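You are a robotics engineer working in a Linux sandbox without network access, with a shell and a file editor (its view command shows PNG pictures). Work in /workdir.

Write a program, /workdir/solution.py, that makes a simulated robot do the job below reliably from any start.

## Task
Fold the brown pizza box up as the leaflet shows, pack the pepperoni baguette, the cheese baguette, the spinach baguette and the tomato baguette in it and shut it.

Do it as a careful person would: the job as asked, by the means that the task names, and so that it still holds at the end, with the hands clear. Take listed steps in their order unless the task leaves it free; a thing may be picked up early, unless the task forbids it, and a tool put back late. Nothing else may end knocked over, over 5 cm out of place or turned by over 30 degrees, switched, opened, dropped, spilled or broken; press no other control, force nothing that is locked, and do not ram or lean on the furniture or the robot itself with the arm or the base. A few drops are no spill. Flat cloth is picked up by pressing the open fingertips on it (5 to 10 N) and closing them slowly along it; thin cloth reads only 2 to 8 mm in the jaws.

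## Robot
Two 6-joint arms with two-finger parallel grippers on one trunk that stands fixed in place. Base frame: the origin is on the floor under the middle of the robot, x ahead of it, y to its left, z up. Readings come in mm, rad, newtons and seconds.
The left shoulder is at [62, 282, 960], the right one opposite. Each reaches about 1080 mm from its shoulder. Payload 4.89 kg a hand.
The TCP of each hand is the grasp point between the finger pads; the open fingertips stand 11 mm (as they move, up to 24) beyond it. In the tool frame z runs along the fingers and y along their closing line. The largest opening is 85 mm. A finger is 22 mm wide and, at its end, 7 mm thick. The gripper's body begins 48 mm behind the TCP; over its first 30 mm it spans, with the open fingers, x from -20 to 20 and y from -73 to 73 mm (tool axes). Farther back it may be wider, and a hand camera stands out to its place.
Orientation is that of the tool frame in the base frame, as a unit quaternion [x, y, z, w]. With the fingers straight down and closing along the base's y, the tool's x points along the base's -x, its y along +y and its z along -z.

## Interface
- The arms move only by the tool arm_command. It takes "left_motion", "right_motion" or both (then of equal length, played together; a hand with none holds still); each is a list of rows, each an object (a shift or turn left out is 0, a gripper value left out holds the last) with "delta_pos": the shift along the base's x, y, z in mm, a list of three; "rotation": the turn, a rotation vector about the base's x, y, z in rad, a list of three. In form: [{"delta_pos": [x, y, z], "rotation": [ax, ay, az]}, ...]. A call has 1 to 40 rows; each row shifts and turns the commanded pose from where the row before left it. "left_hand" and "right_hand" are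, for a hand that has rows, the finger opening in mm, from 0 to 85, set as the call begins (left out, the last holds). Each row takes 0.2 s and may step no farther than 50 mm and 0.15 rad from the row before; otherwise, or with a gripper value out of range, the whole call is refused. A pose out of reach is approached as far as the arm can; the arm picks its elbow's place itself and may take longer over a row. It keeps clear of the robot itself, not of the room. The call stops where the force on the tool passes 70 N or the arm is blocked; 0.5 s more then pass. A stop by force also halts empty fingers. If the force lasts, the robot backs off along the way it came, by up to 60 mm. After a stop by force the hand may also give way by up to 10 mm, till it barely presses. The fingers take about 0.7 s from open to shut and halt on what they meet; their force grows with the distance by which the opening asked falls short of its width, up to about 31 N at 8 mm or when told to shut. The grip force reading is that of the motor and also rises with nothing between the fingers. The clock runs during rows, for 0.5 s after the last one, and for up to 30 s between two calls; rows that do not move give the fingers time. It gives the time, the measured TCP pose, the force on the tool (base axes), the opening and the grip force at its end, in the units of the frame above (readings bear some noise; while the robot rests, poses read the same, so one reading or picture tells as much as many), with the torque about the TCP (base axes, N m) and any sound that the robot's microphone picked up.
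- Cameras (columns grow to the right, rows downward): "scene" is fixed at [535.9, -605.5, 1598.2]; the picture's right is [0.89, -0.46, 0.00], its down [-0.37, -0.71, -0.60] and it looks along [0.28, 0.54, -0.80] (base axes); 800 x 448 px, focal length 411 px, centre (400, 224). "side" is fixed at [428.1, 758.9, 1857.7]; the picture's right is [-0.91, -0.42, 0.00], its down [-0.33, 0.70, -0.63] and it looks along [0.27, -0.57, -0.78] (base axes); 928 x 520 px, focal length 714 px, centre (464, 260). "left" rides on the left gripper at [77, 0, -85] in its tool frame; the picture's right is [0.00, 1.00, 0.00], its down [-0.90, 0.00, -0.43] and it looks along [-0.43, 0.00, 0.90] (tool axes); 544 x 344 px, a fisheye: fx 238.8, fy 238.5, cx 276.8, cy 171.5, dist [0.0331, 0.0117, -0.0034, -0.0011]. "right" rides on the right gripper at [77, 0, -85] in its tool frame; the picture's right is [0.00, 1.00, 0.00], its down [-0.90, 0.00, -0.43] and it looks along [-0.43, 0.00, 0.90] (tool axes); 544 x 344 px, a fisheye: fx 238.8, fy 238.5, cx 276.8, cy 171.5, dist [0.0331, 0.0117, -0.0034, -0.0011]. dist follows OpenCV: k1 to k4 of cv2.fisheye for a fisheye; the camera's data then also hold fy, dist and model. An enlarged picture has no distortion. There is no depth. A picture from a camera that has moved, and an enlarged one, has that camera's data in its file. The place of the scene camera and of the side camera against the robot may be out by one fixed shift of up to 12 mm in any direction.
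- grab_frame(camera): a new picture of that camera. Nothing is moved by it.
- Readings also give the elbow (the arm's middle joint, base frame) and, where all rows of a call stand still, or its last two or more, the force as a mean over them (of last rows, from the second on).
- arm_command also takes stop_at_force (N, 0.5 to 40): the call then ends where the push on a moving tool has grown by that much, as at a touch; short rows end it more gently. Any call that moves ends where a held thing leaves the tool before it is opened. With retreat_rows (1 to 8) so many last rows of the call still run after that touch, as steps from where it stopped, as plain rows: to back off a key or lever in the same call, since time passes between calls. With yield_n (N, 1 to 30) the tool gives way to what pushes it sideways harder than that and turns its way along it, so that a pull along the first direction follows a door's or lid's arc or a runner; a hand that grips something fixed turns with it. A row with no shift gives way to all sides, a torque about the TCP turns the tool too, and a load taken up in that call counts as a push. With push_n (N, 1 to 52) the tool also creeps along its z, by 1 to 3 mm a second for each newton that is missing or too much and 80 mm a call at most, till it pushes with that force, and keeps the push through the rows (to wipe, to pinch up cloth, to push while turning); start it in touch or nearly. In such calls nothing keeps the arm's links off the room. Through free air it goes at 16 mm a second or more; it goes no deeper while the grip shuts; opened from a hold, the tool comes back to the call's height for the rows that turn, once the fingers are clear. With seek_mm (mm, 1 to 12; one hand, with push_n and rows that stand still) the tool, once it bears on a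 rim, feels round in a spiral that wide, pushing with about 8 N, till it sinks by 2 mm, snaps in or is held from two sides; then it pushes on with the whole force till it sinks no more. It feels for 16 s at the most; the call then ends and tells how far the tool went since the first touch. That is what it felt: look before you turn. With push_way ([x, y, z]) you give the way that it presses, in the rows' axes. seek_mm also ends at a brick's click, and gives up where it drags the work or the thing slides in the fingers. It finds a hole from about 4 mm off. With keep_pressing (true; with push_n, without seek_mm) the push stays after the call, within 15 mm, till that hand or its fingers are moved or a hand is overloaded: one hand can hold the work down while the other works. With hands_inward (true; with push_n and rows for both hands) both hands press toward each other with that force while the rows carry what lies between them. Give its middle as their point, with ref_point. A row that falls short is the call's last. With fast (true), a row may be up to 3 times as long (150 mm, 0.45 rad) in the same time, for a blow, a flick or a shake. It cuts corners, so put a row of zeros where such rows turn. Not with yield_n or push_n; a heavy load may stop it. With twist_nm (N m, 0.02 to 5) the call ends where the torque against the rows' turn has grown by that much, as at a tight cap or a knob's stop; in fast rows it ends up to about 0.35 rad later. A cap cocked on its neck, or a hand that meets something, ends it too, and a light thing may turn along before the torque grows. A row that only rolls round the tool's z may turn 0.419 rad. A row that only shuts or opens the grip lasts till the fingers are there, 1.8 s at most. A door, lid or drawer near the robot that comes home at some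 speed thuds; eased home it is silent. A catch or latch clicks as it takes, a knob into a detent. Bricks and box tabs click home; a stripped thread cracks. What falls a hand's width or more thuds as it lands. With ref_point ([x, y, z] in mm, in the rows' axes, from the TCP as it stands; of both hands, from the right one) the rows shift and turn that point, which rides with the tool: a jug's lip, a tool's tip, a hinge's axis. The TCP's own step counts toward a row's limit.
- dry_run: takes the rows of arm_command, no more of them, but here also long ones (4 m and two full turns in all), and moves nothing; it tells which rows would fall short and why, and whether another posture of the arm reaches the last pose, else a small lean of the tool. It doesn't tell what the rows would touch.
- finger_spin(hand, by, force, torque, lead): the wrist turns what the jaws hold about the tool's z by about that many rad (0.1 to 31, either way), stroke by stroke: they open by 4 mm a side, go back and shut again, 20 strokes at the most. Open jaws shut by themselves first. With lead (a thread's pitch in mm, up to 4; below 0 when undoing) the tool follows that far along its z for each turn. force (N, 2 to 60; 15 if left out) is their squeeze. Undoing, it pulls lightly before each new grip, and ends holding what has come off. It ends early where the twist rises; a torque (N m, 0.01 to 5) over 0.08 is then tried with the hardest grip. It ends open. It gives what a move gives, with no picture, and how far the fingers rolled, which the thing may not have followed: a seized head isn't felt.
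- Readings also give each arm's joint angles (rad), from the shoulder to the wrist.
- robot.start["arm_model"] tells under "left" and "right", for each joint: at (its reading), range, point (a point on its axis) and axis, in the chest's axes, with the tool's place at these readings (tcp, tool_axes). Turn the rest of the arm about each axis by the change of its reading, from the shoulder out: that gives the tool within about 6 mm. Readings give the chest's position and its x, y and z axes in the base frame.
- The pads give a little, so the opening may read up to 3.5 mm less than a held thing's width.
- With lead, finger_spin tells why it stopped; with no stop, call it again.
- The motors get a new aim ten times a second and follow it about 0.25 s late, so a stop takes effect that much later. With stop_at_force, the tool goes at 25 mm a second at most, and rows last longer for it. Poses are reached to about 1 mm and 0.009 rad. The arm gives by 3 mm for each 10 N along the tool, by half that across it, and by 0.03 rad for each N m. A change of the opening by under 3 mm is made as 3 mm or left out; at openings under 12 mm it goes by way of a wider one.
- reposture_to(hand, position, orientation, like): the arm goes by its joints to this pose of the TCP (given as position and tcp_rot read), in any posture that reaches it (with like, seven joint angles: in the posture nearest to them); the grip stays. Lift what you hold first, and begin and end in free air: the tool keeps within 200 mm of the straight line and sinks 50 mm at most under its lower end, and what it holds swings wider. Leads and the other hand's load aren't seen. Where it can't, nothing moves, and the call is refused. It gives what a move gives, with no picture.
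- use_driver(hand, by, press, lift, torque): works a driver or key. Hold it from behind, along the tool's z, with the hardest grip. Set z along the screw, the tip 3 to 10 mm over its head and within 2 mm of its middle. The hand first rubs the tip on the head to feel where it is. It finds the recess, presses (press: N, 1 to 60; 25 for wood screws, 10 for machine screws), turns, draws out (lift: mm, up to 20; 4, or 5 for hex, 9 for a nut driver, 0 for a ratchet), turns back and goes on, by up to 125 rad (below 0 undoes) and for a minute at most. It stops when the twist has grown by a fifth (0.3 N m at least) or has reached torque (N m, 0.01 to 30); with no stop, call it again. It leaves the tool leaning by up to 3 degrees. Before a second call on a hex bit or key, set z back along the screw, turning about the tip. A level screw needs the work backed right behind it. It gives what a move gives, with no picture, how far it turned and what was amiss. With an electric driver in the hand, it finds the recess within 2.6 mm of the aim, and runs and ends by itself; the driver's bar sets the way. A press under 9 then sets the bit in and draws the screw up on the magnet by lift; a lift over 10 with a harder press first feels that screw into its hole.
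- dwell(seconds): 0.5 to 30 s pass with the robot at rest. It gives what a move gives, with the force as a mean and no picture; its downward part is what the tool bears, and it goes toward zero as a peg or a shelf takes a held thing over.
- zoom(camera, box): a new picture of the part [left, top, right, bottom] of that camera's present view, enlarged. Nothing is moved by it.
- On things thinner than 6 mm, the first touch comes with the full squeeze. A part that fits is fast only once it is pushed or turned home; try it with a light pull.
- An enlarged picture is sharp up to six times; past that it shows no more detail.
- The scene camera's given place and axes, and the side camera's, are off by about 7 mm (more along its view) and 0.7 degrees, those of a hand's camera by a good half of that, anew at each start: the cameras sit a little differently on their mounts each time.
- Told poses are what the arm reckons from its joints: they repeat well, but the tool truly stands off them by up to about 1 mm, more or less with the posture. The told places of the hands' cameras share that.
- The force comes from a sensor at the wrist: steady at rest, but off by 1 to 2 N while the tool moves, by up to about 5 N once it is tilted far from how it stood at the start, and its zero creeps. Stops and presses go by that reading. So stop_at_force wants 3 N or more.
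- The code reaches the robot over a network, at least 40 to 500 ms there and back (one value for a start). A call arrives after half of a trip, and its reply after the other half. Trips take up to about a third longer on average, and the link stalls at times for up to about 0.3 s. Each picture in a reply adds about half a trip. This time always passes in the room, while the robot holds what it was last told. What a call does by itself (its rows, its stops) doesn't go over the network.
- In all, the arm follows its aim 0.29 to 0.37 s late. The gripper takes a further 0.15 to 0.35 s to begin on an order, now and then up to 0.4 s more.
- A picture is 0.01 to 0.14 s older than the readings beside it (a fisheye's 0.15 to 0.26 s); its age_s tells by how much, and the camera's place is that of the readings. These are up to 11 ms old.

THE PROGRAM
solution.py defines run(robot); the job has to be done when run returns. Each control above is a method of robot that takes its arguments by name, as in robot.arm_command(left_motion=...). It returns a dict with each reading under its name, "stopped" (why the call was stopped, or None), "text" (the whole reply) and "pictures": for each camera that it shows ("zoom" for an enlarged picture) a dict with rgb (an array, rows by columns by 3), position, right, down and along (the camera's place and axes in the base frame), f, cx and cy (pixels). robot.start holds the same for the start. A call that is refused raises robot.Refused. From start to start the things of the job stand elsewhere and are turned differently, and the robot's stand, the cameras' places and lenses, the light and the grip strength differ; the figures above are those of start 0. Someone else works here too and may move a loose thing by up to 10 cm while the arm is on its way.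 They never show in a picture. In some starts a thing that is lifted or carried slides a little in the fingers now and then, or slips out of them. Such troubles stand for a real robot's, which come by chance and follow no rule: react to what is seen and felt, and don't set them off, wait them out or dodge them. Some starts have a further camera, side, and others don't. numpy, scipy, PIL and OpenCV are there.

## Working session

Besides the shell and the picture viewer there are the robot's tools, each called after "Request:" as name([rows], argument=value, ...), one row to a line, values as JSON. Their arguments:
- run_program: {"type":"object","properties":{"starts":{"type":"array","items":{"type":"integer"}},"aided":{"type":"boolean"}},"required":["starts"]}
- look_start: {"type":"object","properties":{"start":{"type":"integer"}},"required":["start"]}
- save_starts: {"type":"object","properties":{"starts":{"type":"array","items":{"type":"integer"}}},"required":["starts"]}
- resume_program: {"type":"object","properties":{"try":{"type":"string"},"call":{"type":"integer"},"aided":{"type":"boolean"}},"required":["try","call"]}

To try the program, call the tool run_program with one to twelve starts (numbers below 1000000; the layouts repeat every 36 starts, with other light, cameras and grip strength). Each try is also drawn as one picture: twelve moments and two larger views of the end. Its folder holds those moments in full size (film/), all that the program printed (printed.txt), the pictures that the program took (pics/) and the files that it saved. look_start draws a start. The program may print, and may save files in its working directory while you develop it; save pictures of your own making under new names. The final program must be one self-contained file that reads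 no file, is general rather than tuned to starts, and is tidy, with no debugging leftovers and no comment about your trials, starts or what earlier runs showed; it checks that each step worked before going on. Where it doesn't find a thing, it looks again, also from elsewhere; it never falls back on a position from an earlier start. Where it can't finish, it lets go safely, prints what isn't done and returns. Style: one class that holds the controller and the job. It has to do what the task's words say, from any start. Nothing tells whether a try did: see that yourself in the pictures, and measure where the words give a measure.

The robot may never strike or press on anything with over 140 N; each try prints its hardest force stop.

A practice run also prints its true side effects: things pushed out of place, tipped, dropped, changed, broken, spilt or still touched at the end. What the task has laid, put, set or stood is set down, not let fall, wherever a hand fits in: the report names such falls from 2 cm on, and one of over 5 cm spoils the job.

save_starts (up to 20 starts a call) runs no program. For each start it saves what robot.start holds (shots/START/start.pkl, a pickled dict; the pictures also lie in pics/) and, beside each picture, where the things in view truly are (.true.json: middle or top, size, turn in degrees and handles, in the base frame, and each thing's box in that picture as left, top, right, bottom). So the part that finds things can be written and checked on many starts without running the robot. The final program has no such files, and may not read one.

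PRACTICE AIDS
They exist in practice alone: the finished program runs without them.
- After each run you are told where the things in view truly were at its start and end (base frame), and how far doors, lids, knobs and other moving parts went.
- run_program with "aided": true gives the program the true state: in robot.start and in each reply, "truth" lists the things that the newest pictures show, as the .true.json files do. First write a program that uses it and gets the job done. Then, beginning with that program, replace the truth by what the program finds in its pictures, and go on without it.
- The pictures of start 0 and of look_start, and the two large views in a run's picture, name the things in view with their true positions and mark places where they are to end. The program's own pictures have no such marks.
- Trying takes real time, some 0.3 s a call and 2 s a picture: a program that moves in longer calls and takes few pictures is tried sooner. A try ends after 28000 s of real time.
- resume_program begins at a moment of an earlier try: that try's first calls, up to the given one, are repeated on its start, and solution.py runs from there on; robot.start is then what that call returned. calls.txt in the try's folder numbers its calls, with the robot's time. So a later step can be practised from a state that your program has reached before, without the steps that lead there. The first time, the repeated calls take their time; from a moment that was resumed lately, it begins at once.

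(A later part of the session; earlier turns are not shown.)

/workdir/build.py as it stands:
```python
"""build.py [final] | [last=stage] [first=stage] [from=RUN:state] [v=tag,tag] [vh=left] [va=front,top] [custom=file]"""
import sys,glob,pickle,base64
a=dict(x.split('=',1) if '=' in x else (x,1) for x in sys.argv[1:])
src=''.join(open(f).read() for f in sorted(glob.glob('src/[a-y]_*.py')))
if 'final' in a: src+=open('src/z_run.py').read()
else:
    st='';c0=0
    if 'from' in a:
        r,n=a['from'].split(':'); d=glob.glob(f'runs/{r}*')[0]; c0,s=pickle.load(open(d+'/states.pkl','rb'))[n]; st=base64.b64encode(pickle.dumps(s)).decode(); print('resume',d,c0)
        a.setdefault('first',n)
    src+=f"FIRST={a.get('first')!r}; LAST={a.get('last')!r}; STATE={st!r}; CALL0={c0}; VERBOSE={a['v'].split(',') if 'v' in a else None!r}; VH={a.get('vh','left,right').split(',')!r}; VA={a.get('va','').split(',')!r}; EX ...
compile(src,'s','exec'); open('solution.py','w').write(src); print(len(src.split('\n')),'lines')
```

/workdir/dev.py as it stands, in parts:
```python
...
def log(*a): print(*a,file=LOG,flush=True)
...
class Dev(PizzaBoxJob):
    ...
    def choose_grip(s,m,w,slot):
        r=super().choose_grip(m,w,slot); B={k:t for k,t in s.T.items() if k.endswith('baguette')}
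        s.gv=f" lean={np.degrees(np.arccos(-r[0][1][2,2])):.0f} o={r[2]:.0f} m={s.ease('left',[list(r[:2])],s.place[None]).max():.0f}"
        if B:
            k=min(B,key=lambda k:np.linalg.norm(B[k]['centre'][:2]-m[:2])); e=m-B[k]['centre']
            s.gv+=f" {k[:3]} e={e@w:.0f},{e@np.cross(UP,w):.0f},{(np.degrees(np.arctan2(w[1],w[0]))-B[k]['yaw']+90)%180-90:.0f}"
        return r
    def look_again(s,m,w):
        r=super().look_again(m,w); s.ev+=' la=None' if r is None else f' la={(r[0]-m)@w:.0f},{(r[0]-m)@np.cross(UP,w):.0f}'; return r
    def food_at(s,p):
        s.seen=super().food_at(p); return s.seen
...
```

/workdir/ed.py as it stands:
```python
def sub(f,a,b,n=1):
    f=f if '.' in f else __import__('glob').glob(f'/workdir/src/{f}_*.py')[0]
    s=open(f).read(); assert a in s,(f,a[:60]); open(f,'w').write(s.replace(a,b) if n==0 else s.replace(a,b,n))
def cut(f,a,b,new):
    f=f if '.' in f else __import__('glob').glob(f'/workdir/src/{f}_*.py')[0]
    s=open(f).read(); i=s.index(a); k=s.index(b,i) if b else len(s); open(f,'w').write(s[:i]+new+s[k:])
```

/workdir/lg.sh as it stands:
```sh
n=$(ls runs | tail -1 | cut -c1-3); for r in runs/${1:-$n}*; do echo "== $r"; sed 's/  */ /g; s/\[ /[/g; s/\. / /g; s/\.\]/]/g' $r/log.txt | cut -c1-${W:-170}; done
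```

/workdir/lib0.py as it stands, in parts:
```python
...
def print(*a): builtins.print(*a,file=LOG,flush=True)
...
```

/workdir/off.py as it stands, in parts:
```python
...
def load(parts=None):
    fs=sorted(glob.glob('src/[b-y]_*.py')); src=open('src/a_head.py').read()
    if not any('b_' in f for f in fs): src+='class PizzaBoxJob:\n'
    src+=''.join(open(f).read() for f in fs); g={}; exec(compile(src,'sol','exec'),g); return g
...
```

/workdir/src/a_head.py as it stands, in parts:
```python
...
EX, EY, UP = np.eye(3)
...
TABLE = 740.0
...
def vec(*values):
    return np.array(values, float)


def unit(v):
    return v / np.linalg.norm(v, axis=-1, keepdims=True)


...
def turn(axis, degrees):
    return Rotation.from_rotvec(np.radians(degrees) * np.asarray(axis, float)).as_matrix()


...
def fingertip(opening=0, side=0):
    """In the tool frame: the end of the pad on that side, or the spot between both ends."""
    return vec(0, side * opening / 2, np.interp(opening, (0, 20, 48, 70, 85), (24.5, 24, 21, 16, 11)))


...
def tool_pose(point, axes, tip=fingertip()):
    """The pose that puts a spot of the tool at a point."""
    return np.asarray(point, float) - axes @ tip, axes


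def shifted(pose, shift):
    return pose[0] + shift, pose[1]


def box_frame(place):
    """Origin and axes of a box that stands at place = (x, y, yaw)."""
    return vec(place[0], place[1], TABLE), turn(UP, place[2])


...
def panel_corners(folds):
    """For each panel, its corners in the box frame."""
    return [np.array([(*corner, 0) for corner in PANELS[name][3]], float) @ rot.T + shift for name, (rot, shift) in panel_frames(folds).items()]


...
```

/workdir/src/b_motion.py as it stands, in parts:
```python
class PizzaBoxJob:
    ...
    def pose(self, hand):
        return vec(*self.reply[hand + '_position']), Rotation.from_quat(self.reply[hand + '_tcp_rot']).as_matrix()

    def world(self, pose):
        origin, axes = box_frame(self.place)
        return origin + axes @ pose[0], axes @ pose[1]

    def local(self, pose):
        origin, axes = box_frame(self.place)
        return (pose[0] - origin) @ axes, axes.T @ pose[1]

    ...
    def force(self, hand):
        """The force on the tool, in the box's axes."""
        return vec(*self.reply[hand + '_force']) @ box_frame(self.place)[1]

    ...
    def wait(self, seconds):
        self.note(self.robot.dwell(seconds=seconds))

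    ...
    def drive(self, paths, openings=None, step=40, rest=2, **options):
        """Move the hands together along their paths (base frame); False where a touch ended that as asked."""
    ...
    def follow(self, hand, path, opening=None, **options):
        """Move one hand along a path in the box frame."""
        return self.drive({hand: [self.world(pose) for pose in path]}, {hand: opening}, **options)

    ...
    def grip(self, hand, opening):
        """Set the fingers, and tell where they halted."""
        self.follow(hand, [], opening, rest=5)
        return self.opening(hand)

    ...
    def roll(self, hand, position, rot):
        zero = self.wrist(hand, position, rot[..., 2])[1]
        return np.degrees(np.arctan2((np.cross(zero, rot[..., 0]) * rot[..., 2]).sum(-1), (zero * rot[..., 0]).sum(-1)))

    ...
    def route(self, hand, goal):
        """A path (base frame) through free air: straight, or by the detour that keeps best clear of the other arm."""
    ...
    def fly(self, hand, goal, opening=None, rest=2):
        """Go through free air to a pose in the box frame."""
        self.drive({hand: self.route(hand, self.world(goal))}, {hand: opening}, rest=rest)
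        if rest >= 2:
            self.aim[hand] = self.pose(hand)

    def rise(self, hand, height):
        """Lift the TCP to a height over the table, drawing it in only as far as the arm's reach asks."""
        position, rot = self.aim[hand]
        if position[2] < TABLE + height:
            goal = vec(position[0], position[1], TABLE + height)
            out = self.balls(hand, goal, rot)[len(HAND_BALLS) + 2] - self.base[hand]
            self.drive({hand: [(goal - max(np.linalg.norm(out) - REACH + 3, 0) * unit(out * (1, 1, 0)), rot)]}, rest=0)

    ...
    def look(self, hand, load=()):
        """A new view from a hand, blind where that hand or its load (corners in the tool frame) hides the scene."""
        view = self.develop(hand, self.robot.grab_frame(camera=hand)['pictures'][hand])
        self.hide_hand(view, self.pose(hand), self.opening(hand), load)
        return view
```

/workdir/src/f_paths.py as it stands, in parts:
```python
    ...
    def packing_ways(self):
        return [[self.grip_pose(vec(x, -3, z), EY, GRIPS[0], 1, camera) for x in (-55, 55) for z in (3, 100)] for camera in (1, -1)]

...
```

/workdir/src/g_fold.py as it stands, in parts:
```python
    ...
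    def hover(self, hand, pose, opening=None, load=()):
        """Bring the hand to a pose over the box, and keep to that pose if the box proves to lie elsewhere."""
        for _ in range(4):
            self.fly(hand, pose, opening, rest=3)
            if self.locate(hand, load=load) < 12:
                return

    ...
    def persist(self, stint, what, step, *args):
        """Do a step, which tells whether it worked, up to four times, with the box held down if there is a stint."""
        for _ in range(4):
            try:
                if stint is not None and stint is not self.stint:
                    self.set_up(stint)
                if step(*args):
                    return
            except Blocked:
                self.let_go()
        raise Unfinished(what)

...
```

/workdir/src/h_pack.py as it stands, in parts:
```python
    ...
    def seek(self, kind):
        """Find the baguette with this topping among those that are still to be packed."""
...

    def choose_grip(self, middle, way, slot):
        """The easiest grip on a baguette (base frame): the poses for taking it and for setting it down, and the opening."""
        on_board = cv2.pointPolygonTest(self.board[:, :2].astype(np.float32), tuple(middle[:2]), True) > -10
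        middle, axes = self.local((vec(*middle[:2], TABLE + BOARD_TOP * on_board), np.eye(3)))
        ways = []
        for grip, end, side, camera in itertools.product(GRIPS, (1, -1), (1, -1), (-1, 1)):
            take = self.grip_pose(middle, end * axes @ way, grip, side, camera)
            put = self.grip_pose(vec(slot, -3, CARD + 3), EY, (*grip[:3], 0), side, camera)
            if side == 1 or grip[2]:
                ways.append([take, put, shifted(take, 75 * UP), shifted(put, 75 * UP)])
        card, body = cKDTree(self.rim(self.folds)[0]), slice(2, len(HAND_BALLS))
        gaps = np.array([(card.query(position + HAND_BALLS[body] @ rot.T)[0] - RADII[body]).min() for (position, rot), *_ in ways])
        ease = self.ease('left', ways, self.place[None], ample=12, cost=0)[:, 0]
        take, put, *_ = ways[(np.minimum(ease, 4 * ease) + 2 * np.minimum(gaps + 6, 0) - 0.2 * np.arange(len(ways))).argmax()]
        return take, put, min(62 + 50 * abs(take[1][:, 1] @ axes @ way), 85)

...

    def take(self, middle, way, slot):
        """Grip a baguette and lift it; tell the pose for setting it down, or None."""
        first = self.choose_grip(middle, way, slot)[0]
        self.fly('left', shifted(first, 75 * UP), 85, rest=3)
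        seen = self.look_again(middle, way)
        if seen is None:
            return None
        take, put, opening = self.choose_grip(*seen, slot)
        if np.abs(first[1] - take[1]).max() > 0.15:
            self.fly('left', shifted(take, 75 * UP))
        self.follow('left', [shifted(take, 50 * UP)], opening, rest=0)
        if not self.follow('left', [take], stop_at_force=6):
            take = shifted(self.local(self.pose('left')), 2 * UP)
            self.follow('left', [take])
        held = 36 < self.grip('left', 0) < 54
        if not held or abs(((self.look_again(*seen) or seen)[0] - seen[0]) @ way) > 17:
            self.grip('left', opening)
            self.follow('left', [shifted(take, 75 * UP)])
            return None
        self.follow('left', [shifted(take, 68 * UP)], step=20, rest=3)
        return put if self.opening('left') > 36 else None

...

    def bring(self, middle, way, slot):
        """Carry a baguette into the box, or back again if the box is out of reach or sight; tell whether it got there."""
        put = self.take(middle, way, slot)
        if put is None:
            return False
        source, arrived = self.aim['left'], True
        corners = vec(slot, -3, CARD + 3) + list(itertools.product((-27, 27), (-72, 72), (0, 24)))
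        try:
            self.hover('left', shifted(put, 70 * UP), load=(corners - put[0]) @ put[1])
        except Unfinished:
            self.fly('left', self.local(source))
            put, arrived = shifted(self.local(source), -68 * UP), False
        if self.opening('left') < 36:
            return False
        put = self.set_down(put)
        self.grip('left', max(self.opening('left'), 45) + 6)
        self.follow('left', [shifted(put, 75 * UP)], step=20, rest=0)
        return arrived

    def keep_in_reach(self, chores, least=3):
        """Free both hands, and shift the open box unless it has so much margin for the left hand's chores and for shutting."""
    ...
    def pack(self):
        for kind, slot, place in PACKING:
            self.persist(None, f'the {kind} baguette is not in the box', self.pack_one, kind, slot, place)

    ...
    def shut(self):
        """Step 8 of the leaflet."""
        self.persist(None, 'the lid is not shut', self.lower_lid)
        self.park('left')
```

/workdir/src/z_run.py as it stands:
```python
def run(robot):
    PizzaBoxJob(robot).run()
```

View /workdir/v/a.png

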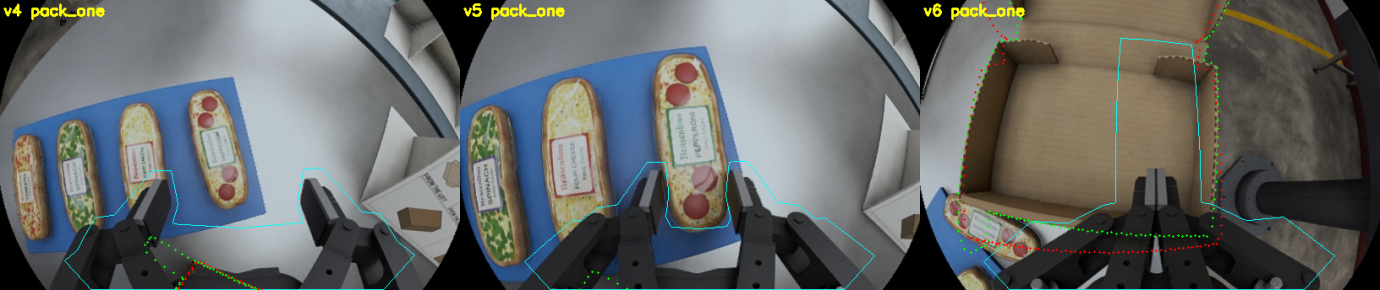

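```bash
cd /workdir && python - <<'E'
from ed import *
cut('h','''    def take(self''','''    def bring(self''','''    def way_clear(self):
        """Tell the level direction away from what the left hand has come down on, and lift the hand off that."""
        position, axes = self.local(self.pose('left'))
        torques = []
        for lift in (-3, 5):
            self.follow('left', [(position + lift * UP, axes)], rest=3)
            torques.append(vec(*self.reply['left_ft_torque']) @ box_frame(self.place)[1])
        return unit(np.cross(torques[0] - torques[1], UP) + 1e-9)

    def drag(self, spot, axes, way):
        """Press the shut fingertips lightly on a baguette that they cannot get round, and draw it aside."""
        self.follow('left', [tool_pose(spot + 85 * UP, axes)], 0)
        if not self.follow('left', [tool_pose(spot + 18 * UP, axes)], stop_at_force=4):
            self.follow('left', [shifted(self.local(self.pose('left')), 38 * way)], step=4, push_n=6, push_way=[0, 0, -1])
        self.rise('left', 130)

    def take(self, middle, way, slot):
        """Grip a baguette and lift it; tell the pose for setting it down, or None."""
        first = self.choose_grip(middle, way, slot)[0]
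        self.fly('left', shifted(first, 75 * UP), 85, rest=3)
        seen = self.look_again(middle, way)
        if seen is None:
            return None
        take, put, opening = self.choose_grip(*seen, slot)
        if np.abs(first[1] - take[1]).max() > 0.15:
            self.fly('left', shifted(take, 75 * UP))
        corners, away = panel_corners({})[0], None
        spot = self.local((seen[0], np.eye(3)))[0] * (1, 1, 0)
        off_wall = min((spot - np.linspace(corners, np.roll(corners, -1, 0), 60).reshape(-1, 3)) * (1, 1, 0), key=np.linalg.norm)
        if np.linalg.norm(off_wall) < 48:
            self.drag(spot, take[1], unit(off_wall))
            return None
        self.follow('left', [shifted(take, 50 * UP)], opening, rest=0)
        if not self.follow('left', [take], stop_at_force=6):
            take, away = shifted(self.local(self.pose('left')), 2 * UP), self.way_clear()
            self.follow('left', [take])
        held = 36 < self.grip('left', 0) < 54
        if not held or abs(((self.look_again(*seen) or seen)[0] - seen[0]) @ way) > 17:
            self.grip('left', opening)
            self.follow('left', [shifted(take, 75 * UP)])
            if away is not None:
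                self.drag(spot, take[1], away)
            return None
        self.follow('left', [shifted(take, 68 * UP)], step=20, rest=3)
        return put if self.opening('left') > 36 else None

    def set_down(self, put):
        """Lower a baguette, shifting it away from whatever it meets on the way; tell where the hand ends."""
        for _ in range(5):
            self.follow('left', [put], stop_at_force=5)
            position, axes = self.local(self.pose('left'))
            if position[2] < put[0][2] + 9:
                break
            put = shifted(put, self.way_clear() * (4, 11, 0))
            self.follow('left', [(vec(*put[0][:2], position[2] + 5), axes)])
        return position, axes

''')
sub('g','''up to four times, with the box held down if there is a stint."""
        for _ in range(4):''','''with the box held down if there is a stint; try again if need be."""
        for _ in range(4 if stint else 7):''')
sub('dev.py','''    def food_at(s,p):''','''    def way_clear(s):
        r=super().way_clear(); s.ev+=f' away{r} z={s.spot("left",fingertip(46))[2]:.0f}'; return r
    def drag(s,p,a,w):
        s.ev+=f' drag{p}{w}'; return super().drag(p,a,w)
    def food_at(s,p):''')
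E
python - <<'E'
import pickle
s=pickle.load(open('/workdir/runs/088_start20/states.pkl','rb'))
print({k:c for k,(c,v) in s.items()})
E
python build.py from=086_start20:pack_onepe first=pack
```

```text
{'pack': 327, 'pack_onepe': 327, "pack_onepe'": 387}
resume runs/086_start20 327
1599 lines
```

Request:
resume_program(try="086_start20", call=327, aided=true)

```text
start 20: the program ran to its end; ended at 1011 s after 95 calls; force stops 0; side effects: pepperoni baguette was let fall 4 cm into its place; picture: runs/089_start20/film.png
truly, at the start (base frame, mm): brown pizza box middle [788.0, -227.0, 741.0], turned 178.0 degrees; pepperoni baguette middle [995.0, 46.0, 757.0], turned 51.0 degrees; brown pizza box inside top [788.0, -228.0, 743.0], turned 178.0 degrees; cheese baguette middle [935.0, 98.0, 757.0], turned 46.0 degrees; spinach baguette middle [874.0, 151.0, 757.0], turned 50.0 degrees; tomato baguette middle [813.0, 203.0, 757.0], turned 48.0 degrees; brown pizza box right side middle [642.0, -222.0, 741.0], turned to 0.0 degrees (shut 90.0, open 0.0); brown pizza box right back ear middle [638.0, -334.0, 741.0], turned to 0.0 degrees (shut 90.0, open 0.0); brown pizza box right front ear middle [646.0, -109.0, 741.0], turned to -0.0 degrees (shut 90.0, open 0.0); brown pizza box back wall middle [784.0, -340.0, 741.0], turned to -0.0 degrees (shut 90.0, open 0.0); brown pizza box right lid wing middle [645.0, -447.0, 741.0], turned to 0.0 degrees (shut 90.0, open 0.0); brown pizza box front wall middle [791.0, -113.0, 741.0], turned to -0.0 degrees (shut 90.0, open 0.0); brown pizza box wall top middle [792.0, -84.0, 741.0], turned to -0.0 degrees (shut 90.0, open 0.0); brown pizza box lid middle [780.0, -448.0, 741.0], turned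 to 0.0 degrees (shut 90.0, open 0.0); brown pizza box inner wall middle [793.0, -54.0, 741.0], turned to -0.0 degrees (shut 90.0, open 0.0); brown pizza box left side middle [933.0, -232.0, 741.0], turned to 0.0 degrees (shut 90.0, open 0.0)
truly, at the end (base frame, mm): brown pizza box middle [756.0, -98.0, 741.0], turned 179.0 degrees; pepperoni baguette middle [913.0, 40.0, 749.0], turned 141.0 degrees; brown pizza box inside top [756.0, -99.0, 743.0], turned 179.0 degrees; cheese baguette middle [961.0, 137.0, 757.0], turned 54.0 degrees; spinach baguette middle [893.0, 180.0, 757.0], turned 59.0 degrees; tomato baguette middle [826.0, 223.0, 757.0], turned 57.0 degrees; brown pizza box wall top middle [757.0, -14.0, 795.0], turned to 81.8 degrees (shut 90.0, open 0.0); brown pizza box front wall middle [757.0, -11.0, 768.0], turned to 89.5 degrees (shut 90.0, open 0.0); brown pizza box inner wall middle [757.0, -18.0, 769.0], turned to 97.4 degrees (shut 90.0, open 0.0); brown pizza box left side middle [876.0, -99.0, 768.0], turned to 88.8 degrees (shut 90.0, open 0.0); baguette board middle [928.0, 160.0, 744.0], turned 58.0 degrees; brown pizza box left back ear middle [845.0, -184.0, 769.0], turned to 86.1 degrees (shut 90.0, open 0.0); brown pizza box right side middle [637.0, -96.0, 768.0], turned to 90.0 degrees (shut 90.0, open 0.0); brown pizza box back wall middle [755.0, -205.0, 758.0], turned to 37.4 degrees (shut 90.0, open 0.0); brown pizza box left lid wing middle [868.0, -273.0, 849.0], turned to 91.5 degrees (shut 90.0, open 0.0); brown pizza box right back ear middle [665.0, -182.0, 768.0], turned to 86.8 degrees (shut 90.0, open 0.0)
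truly, parts that move: brown pizza box right side turns from 90 (shut) to 0 (open) degrees: 0 at the start, 0 to 90 on the way, 90 at the end; brown pizza box right back ear turns from 90 (shut) to 0 (open) degrees: 0 at the start, 0 to 87 on the way, 86.8 at the end; brown pizza box right front ear turns from 90 (shut) to 0 (open) degrees: -0 at the start, -0 to 89.6 on the way, 89.6 at the end; brown pizza box back wall turns from 90 (shut) to 0 (open) degrees: -0 at the start, -0 to 38.3 on the way, 37.4 at the end; brown pizza box right lid wing turns from 90 (shut) to 0 (open) degrees: 0 at the start, 0 to 90.9 on the way, 90.9 at the end; brown pizza box front wall turns from 90 (shut) to 0 (open) degrees: -0 at the start, -0 to 89.6 on the way, 89.5 at the end; brown pizza box wall top turns from 90 (shut) to 0 (open) degrees: -0 at the start, -0 to 81.9 on the way, 81.8 at the end; brown pizza box lid turns from 90 (shut) to 0 (open) degrees: 0 at the start, 0 to 8.7 on the way, 7.8 at the end
Stopped: the pepperoni baguette is not in the box. Not done: packing the baguettes, shutting the box.
```

```bash
cd /workdir && W=200 sh lg.sh
```

```text
== runs/089_start20
 plan [763.6 -202.8 -31 ]->[763.6 -102.8 4 ] v=133 m=25 [-11] 0.4s
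 loc v6 pack_one sh=0.90 mv=20 err=[1 0 -0.6]
 327 pack_onepe FAIL H la=4,-2 la=4,-5 H lean=36 o=75 m=3 pep e=2,1,0 seen=-1.00 pep[128 118 9] 54 s-=90 s+=89 e-+=90 e--=87 e+-=86 front=90 top=82 inner=98 back=38 lid=8 flap=55 w-=91 w+=92
 plan [758.8 -122 0.3]->[758.8 -97 0.3] v=128 m=25 [-4] 0.3s
 355 pack_onepe FAIL la=-4,-1 drag[125.8 115 0 ][0.2 1 -0 ] lean=31 o=62 m=13 pep e=1,-0,0 seen=-1.00 pep[130 113 9] 52 s-=90 s+=89 e-+=90 e--=87 e+-=86 front=90 top=82 inner=97 back=37 lid=8 flap=55 
 375 pack_onepe FAIL la=-4,-1 drag[127.8 117 0 ][0.3 1 -0 ] lean=31 o=62 m=13 pep e=0,-1,0 seen=-1.00 pep[132 115 9] 53 s-=90 s+=89 e-+=90 e--=87 e+-=86 front=90 top=82 inner=97 back=37 lid=8 flap=55 
 383 pack_onepe FAIL la=-4,-1 drag[129.7 119.1 0 ][0.3 0.9 -0 ] lean=31 o=62 m=13 pep e=0,-1,-1 seen=-1.00 pep[134 118 9] 55 s-=90 s+=89 e-+=90 e--=87 e+-=86 front=90 top=82 inner=97 back=37 lid=8 fla
 392 pack_onepe FAIL la=-6,-2 drag[133.7 121.2 0 ][0.4 0.9 -0 ] lean=31 o=62 m=13 pep e=-2,-1,0 seen=-1.00 pep[138 122 9] 54 s-=90 s+=89 e-+=90 e--=87 e+-=86 front=90 top=82 inner=97 back=37 lid=8 fla
 401 pack_onepe FAIL la=-4,-1 drag[135.6 125.2 0 ][0.4 0.9 -0 ] lean=22 o=62 m=13 pep e=-0,0,1 seen=-1.00 s-=90 s+=89 e-+=90 e--=87 e+-=86 front=90 top=82 inner=97 back=37 lid=8 flap=55 w-=91 w+=92
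 409 pack_onepe FAIL la=-2,-1 lean=22 o=62 m=11 pep e=2,-0,-1 seen=-1.00 s-=90 s+=89 e-+=90 e--=87 e+-=86 front=90 top=82 inner=97 back=37 lid=8 flap=55 w-=91 w+=92
end 422 s-=90 s+=89 e-+=90 e--=87 e+-=86 front=90 top=82 inner=97 back=37 lid=8 flap=55 w-=91 w+=92 
```

```bash
cd /workdir && cat > c1.py <<'E'
j.keep_in_reach([j.packing_ways()],25)
m,w=j.seek('pepperoni')
def rep(s):
    j.look('left'); t=j.T['pepperoni baguette']; p,R=j.pose('left')
    log(s,j.reply['t'],j.opening('left'),j.reply['left_finger_force'],p,'tool',(np.array(t['centre'])-p)@R,t['yaw'],t.get('tilt'),j.force('left'))
put=j.take(m,w,-55); rep('lifted')
j.wait(3); rep('waited')
path=j.route('left',j.world(shifted(put,70*UP))); log(len(path))
for k in range(0,len(path),2):
    j.drive({'left':path[k:k+2]},rest=2); rep(k)
    if j.opening('left')<30: break
E
python build.py from=086_start20:pack_onepe custom=c1.py
```

```text
resume runs/086_start20 327
1599 lines
```

Request:
resume_program(try="086_start20", call=327, aided=true)

```text
start 20: the program ran to its end; ended at 831 s after 47 calls; force stops 0; side effects: none; picture: runs/090_start20/film.png
truly, at the start (base frame, mm): brown pizza box middle [788.0, -227.0, 741.0], turned 178.0 degrees; pepperoni baguette middle [995.0, 46.0, 757.0], turned 51.0 degrees; brown pizza box inside top [788.0, -228.0, 743.0], turned 178.0 degrees; cheese baguette middle [935.0, 98.0, 757.0], turned 46.0 degrees; spinach baguette middle [874.0, 151.0, 757.0], turned 50.0 degrees; tomato baguette middle [813.0, 203.0, 757.0], turned 48.0 degrees; brown pizza box right side middle [642.0, -222.0, 741.0], turned to 0.0 degrees (shut 90.0, open 0.0); brown pizza box right back ear middle [638.0, -334.0, 741.0], turned to 0.0 degrees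 (shut 90.0, open 0.0); brown pizza box right front ear middle [646.0, -109.0, 741.0], turned to -0.0 degrees (shut 90.0, open 0.0); brown pizza box back wall middle [784.0, -340.0, 741.0], turned to -0.0 degrees (shut 90.0, open 0.0); brown pizza box right lid wing middle [645.0, -447.0, 741.0], turned to 0.0 degrees (shut 90.0, open 0.0); brown pizza box front wall middle [791.0, -113.0, 741.0], turned to -0.0 degrees (shut 90.0, open 0.0); brown pizza box wall top middle [792.0, -84.0, 741.0], turned to -0.0 degrees (shut 90.0, open 0.0); brown pizza box lid middle [780.0, -448.0, 741.0], turned to 0.0 degrees (shut 90.0, open 0.0); brown pizza box inner wall middle [793.0, -54.0, 741.0], turned to -0.0 degrees (shut 90.0, open 0.0); brown pizza box left side middle [933.0, -232.0, 741.0], turned to 0.0 degrees (shut 90.0, open 0.0)
truly, at the end (base frame, mm): brown pizza box middle [758.0, -118.0, 741.0], turned -178.0 degrees; pepperoni baguette middle [881.0, 2.0, 749.0], turned 139.0 degrees; brown pizza box inside top [758.0, -120.0, 743.0], turned -178.0 degrees; cheese baguette middle [935.0, 98.0, 757.0], turned 46.0 degrees; spinach baguette middle [874.0, 151.0, 757.0], turned 50.0 degrees; tomato baguette middle [813.0, 203.0, 757.0], turned 48.0 degrees; brown pizza box wall top middle [755.0, -35.0, 795.0], turned to 81.4 degrees (shut 90.0, open 0.0); brown pizza box left side middle [878.0, -114.0, 768.0], turned to 88.8 degrees (shut 90.0, open 0.0); brown pizza box inner wall middle [755.0, -39.0, 770.0], turned to 97.7 degrees (shut 90.0, open 0.0); brown pizza box front wall middle [755.0, -32.0, 768.0], turned to 89.5 degrees (shut 90.0, open 0.0); baguette board middle [904.0, 125.0, 744.0], turned 49.0 degrees; brown pizza box left back ear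 middle [852.0, -200.0, 769.0], turned to 86.1 degrees (shut 90.0, open 0.0); brown pizza box back wall middle [763.0, -226.0, 758.0], turned to 37.6 degrees (shut 90.0, open 0.0); brown pizza box right side middle [639.0, -123.0, 768.0], turned to 90.0 degrees (shut 90.0, open 0.0); brown pizza box left lid wing middle [879.0, -288.0, 849.0], turned to 91.6 degrees (shut 90.0, open 0.0); brown pizza box right back ear middle [672.0, -207.0, 768.0], turned to 86.8 degrees (shut 90.0, open 0.0)
truly, parts that move: brown pizza box right side turns from 90 (shut) to 0 (open) degrees: 0 at the start, 0 to 90 on the way, 90 at the end; brown pizza box right back ear turns from 90 (shut) to 0 (open) degrees: 0 at the start, 0 to 87 on the way, 86.8 at the end; brown pizza box right front ear turns from 90 (shut) to 0 (open) degrees: -0 at the start, -0 to 89.6 on the way, 89.6 at the end; brown pizza box back wall turns from 90 (shut) to 0 (open) degrees: -0 at the start, -0 to 38.3 on the way, 37.6 at the end; brown pizza box right lid wing turns from 90 (shut) to 0 (open) degrees: 0 at the start, 0 to 90.9 on the way, 90.9 at the end; brown pizza box front wall turns from 90 (shut) to 0 (open) degrees: -0 at the start, -0 to 89.6 on the way, 89.5 at the end; brown pizza box wall top turns from 90 (shut) to 0 (open) degrees: -0 at the start, -0 to 81.4 on the way, 81.4 at the end; brown pizza box lid turns from 90 (shut) to 0 (open) degrees: 0 at the start, 0 to 8.7 on the way, 8 at the end
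```

```bash
cd /workdir && W=200 sh lg.sh
```

```text
== runs/090_start20
 plan [763.6 -202.8 -31 ]->[763.6 -102.8 4 ] v=133 m=25 [-11] 0.4s
lifted 809.0 44.8 36.6 [964.1 18.5 846.6] tool [23.3 -4.8 43.2] 45.0 0 [-0.7 -2.9 0.2]
waited 812.7 44.8 36.7 [964.1 18.5 846.6] tool [23.3 -4.8 43.2] 45.0 0 [-0.7 -3 -0.2]
47
0 814.6 44.8 36.8 [953.5 14.7 847 ] tool [23.4 -5.1 43.5] 52.0 7 [-0.4 -2.5 0.5]
2 816.3 44.8 36.5 [942.5 11.3 846.8] tool [23 -5.3 43 ] 59.0 14 [-0.1 -2.4 0.3]
4 818.1 44.8 36.6 [932.1 7.2 847.4] tool [23.5 -5 43.3] 66.0 20 [-0.7 -2.3 0 ]
6 819.8 44.8 36.6 [921.1 3.6 847.6] tool [23 -4.7 43.2] 74.0 27 [-0.1 -1.3 0.4]
8 821.5 44.8 36.1 [910.7 -0.4 846.9] tool [23.7 -5 43.1] 81.0 33 [-0.1 -1.8 0.4]
10 823.2 44.4 34.7 [899.4 -3.9 847.4] tool [25.6 -3.9 40.8] 90.0 33 [0.5 -1.5 1.1]
12 825.0 44.0 33.7 [889.2 -8.2 847 ] tool [27.8 -2.2 38.6] 101.0 33 [-0.1 -1.5 0.5]
14 826.7 44.0 33.8 [878.3 -12.1 846.7] tool [28.4 -2 38.7] 112.0 36 [0.1 -1 0.2]
16 828.4 44.0 33.0 [867.1 -15.3 847.1] tool [28.5 -2.7 38.1] 124.0 38 [0.1 -0.7 1.4]
18 831.0 0.0 29.6 [856.1 -18.9 846.8] tool [28.4 21.4 96.7] 139.0 0 [0.6 -0.5 1.1]
end 374 s-=90 s+=89 e-+=90 e--=87 e+-=86 front=90 top=81 inner=98 back=38 lid=8 flap=55 w-=91 w+=92 pep[127 116 9] 46
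```

```bash
cd /workdir && python - <<'E'
from ed import *
cut('h','''    def drag(self''','''    def take(self''','''    def drag(self, middle, way, axes, wish):
        """Press the shut fingertips on a baguette that they cannot get round, and draw it aside, but not against the board."""
        def overlap(shift):
            return 23 + max(self.depth_on_board(middle + end * way + box_frame(self.place)[1] @ shift) for end in (-47, 0, 47))

        shifts = [38 * turn(UP, angle) @ wish for angle in sorted(range(-80, 81, 20), key=abs)]
        shift = min(shifts, key=lambda shift: overlap(0 * UP) < 8 and max(overlap(shift), 4))
        spot = self.local((middle, axes))[0] * (1, 1, 0)
        self.follow('left', [tool_pose(spot + 85 * UP, axes)], 0)
        if not self.follow('left', [tool_pose(spot + 16 * UP, axes)], stop_at_force=4):
            self.follow('left', [shifted(self.local(self.pose('left')), shift)], step=4, push_n=6, push_way=[0, 0, -1])
        self.rise('left', 130)

''')
sub('h','''    def choose_grip(self, middle, way, slot):''','''    def depth_on_board(self, point):
        return cv2.pointPolygonTest(self.board[:, :2].astype(np.float32), tuple(point[:2]), True)

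    def choose_grip(self, middle, way, slot):''')
sub('h','''        on_board = cv2.pointPolygonTest(self.board[:, :2].astype(np.float32), tuple(middle[:2]), True) > -10
''','''        on_board = self.depth_on_board(middle) > -10
''')
sub('h','''        spot = self.local((seen[0], np.eye(3)))[0] * (1, 1, 0)
        off_wall = min((spot - np.linspace(corners, np.roll(corners, -1, 0), 60).reshape(-1, 3)) * (1, 1, 0), key=np.linalg.norm)
''','''        walls = np.linspace(corners, np.roll(corners, -1, 0), 60).reshape(-1, 3)
        off_wall = min((self.local((seen[0], np.eye(3)))[0] - walls) * (1, 1, 0), key=np.linalg.norm)
''')
sub('h','self.drag(spot, take[1], unit(off_wall))','self.drag(*seen, take[1], unit(off_wall))')
sub('h','self.drag(spot, take[1], away)','self.drag(*seen, take[1], away)')
sub('h','''    def bring(self''','''    def carry(self, goal, load):
        """Take a load (corners in the tool frame) to a pose in the box frame, higher wherever it would dip to the walls."""
        path = self.route('left', self.world(goal))
        dips = [TABLE + 70 - (position + load @ rot.T)[:, 2].min() for position, rot in path]
        self.drive({'left': [shifted(pose, max(dip, 0) * UP) for pose, dip in zip(path, dips)]}, rest=0)

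    def bring(self''')
sub('h','''        try:
            self.hover('left', shifted(put, 70 * UP), load=(corners - put[0]) @ put[1])
        except Unfinished:
            self.fly('left', self.local(source))
''','''        load = (corners - put[0]) @ put[1]
        try:
            self.carry(shifted(put, 70 * UP), load)
            self.hover('left', shifted(put, 70 * UP), load=load)
        except Unfinished:
            self.carry(self.local(source), load)
''')
sub('dev.py','''    def drag(s,p,a,w):
        s.ev+=f' drag{p}{w}'; return super().drag(p,a,w)''','''    def drag(s,p,y,a,w):
        s.ev+=f' drag{s.local((p,a))[0]}{w}'; return super().drag(p,y,a,w)''')
E
cat > c1.py <<'E'
# faked awkward landings, set down gently
done=set(); _c=j.carry; cnt=lambda:len(j.packed)
def carry(goal,load):
    k=cnt()
    if k in done or k==0: return _c(goal,load)
    done.add(k)
    if k==1: g=(turn(UP,90)@(goal[0]*(0,1,1))+vec(0,121,0),turn(UP,90)@goal[1])
    if k==2: g=shifted(goal,vec(-25,0,0))
    if k==3: return _c(goal,load)
    _c(g,load); j.follow('left',[shifted(g,-55*UP)],stop_at_force=4); j.grip('left',56); j.follow('left',[g]); j.grip('left',0); _c(goal,load)
j.carry=carry
_s=j.set_down
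def set_down(p):
    if cnt()==3: p=shifted(p,vec(0,30,0)); j.follow('left',[shifted(p,70*UP)])
    return _s(p)
j.set_down=set_down
try: j.pack(); j.shut()
except Unfinished as e: log(e)
E
python build.py from=086_start20:pack_onepe custom=c1.py
```

```text
resume runs/086_start20 327
1616 lines
```

Request:
resume_program(try="086_start20", call=327, aided=true)

```text
start 20: the program ran to its end; ended at 1174 s after 178 calls; force stops 0; side effects: none; picture: runs/091_start20/film.png
truly, at the start (base frame, mm): brown pizza box middle [788.0, -227.0, 741.0], turned 178.0 degrees; pepperoni baguette middle [995.0, 46.0, 757.0], turned 51.0 degrees; brown pizza box inside top [788.0, -228.0, 743.0], turned 178.0 degrees; cheese baguette middle [935.0, 98.0, 757.0], turned 46.0 degrees; spinach baguette middle [874.0, 151.0, 757.0], turned 50.0 degrees; tomato baguette middle [813.0, 203.0, 757.0], turned 48.0 degrees; brown pizza box right side middle [642.0, -222.0, 741.0], turned to 0.0 degrees (shut 90.0, open 0.0); brown pizza box right back ear middle [638.0, -334.0, 741.0], turned to 0.0 degrees (shut 90.0, open 0.0); brown pizza box right front ear middle [646.0, -109.0, 741.0], turned to -0.0 degrees (shut 90.0, open 0.0); brown pizza box back wall middle [784.0, -340.0, 741.0], turned to -0.0 degrees (shut 90.0, open 0.0); brown pizza box right lid wing middle [645.0, -447.0, 741.0], turned to 0.0 degrees (shut 90.0, open 0.0); brown pizza box front wall middle [791.0, -113.0, 741.0], turned to -0.0 degrees (shut 90.0, open 0.0); brown pizza box wall top middle [792.0, -84.0, 741.0], turned to -0.0 degrees (shut 90.0, open 0.0); brown pizza box lid middle [780.0, -448.0, 741.0], turned to 0.0 degrees (shut 90.0, open 0.0); brown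 pizza box inner wall middle [793.0, -54.0, 741.0], turned to -0.0 degrees (shut 90.0, open 0.0); brown pizza box left side middle [933.0, -232.0, 741.0], turned to 0.0 degrees (shut 90.0, open 0.0)
truly, at the end (base frame, mm): brown pizza box middle [763.0, -106.0, 741.0], turned -176.0 degrees; pepperoni baguette middle [681.0, -114.0, 752.0], turned -84.0 degrees; cheese baguette middle [844.0, -106.0, 752.0], turned 87.0 degrees
truly, parts that move: brown pizza box right side turns from 90 (shut) to 0 (open) degrees: 0 at the start, 0 to 90 on the way, 90 at the end; brown pizza box right back ear turns from 90 (shut) to 0 (open) degrees: 0 at the start, 0 to 90.1 on the way, 89.5 at the end; brown pizza box right front ear turns from 90 (shut) to 0 (open) degrees: -0 at the start, -0 to 89.6 on the way, 89.6 at the end; brown pizza box back wall turns from 90 (shut) to 0 (open) degrees: -0 at the start, -0 to 90.5 on the way, 87.6 at the end; brown pizza box right lid wing turns from 90 (shut) to 0 (open) degrees: 0 at the start, 0 to 90.9 on the way, 90.4 at the end; brown pizza box front wall turns from 90 (shut) to 0 (open) degrees: -0 at the start, -0 to 89.6 on the way, 89.5 at the end; brown pizza box wall top turns from 90 (shut) to 0 (open) degrees: -0 at the start, -0 to 81.6 on the way, 81.5 at the end; brown pizza box lid turns from 90 (shut) to 0 (open) degrees: 0 at the start, 0 to 93 on the way, 93 at the end
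```

```bash
cd /workdir && W=230 sh lg.sh
```

```text
== runs/091_start20
 plan [763.6 -202.8 -31 ]->[763.6 -102.8 4 ] v=133 m=25 [-11] 0.4s
 327 pack_onepe ok H la=4,-2 la=1,-4 lean=36 o=75 m=3 pep e=2,1,0 seen=0.95 
 364 pack_onech FAIL la=0,0 la=4,1 lean=15 o=62 m=3 che e=-1,2,-1 seen=-1.00 pep[-83 -3 12] 3 che[1 125 9] -89 s-=90 s+=89 e-+=90 e--=87 e+-=86 front=90 top=81 inner=98 back=38 lid=8 flap=55 w-=91 w+=92
 382 pack_onech FAIL la=2,-2 drag[-1 125.2 20 ][0 1 0] lean=36 o=85 m=25 che e=-1,1,-1 seen=-1.00 pep[-83 -3 12] 3 s-=90 s+=89 e-+=90 e--=87 e+-=86 front=90 top=81 inner=98 back=38 lid=8 flap=55 w-=91 w+=92
 393 pack_onech ok la=-2,0 la=2,-0 lean=15 o=62 m=25 che e=-2,-1,-1 seen=0.96 
 419 pack_onesp FAIL la=1,-2 la=-2,-1 lean=0 o=62 m=3 spi e=1,-1,1 seen=-1.00 pep[-83 -3 12] 3 che[80 -5 12] -6 spi[-33 -3 12] -0 s-=90 s+=89 e-+=90 e--=87 e+-=86 front=90 top=81 inner=98 back=38 lid=8 flap=55 w-=91 w+=92
 436 pack_onesp ok seen=1.00 
 442 pack_oneto ok la=0,0 la=0,0 away[-0.7 0.7 0 ] z=65 away[0.8 -0.6 0 ] z=57 away[0.5 0.9 0 ] z=48 away[-1 -0.1 0 ] z=47 away[0.4 -0.9 0 ] z=42 lean=0 o=62 m=3 tom e=-0,-0,0 seen=0.69 
 loc v39 lower_lid sh=0.90 mv=3 err=[-4.1 0.4 -0.4]
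 480 lower_lid ok v38:32/38,17/8 H v39:89/88,92/93,87/87 
end 505 s-=90 s+=89 e-+=90 e--=90 e+-=90 front=90 top=82 inner=98 back=88 lid=93 flap=87 w-=90 w+=91 pep[-82 -2 12] 3 che[81 -6 12] -6 spi[-32 -4 12] -0 tom[24 9 12] 1
```

```bash
cd /workdir && cat > c1.py <<'E'
def rep(s):
    j.look('left'); t=j.T['tomato baguette']; p,R=j.pose('left'); B=box_frame(j.place)[1]
    log(s,j.spot('left',fingertip(j.opening('left'))),'o',j.opening('left'),'F',j.force('left'),'T',(1000*vec(*j.reply['left_ft_torque'])@B).round(),'bag',j.local((np.array(t['centre']),R))[0],t.get('tilt'))
def probe(p):
    j.follow('left',[shifted(p,70*UP)],rest=3); rep('above'); j.wait(1); rep('dwell')
    j.follow('left',[p],stop_at_force=5); rep('stopped'); j.wait(0.5); rep('dwell')
    q=j.local(j.pose('left'))
    for l in (-3,5): j.follow('left',[shifted(q,l*UP)],rest=3); rep(l)
    j.follow('left',[shifted(p,70*UP)],rest=3); rep('up')
m,w=j.seek('tomato'); put=j.take(m,w,23.5); j.hover('left',shifted(put,70*UP))
probe(shifted(put,vec(0,30,0)))
probe(shifted(put,vec(-18,0,0)))
E
python - <<'E'
import pickle
s=pickle.load(open('/workdir/runs/086_start13/states.pkl','rb')); print(s['pack_oneto'][0])
E
python build.py from=086_start13:pack_oneto custom=c1.py
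```

```text
397
resume runs/086_start13 397
1616 lines
```

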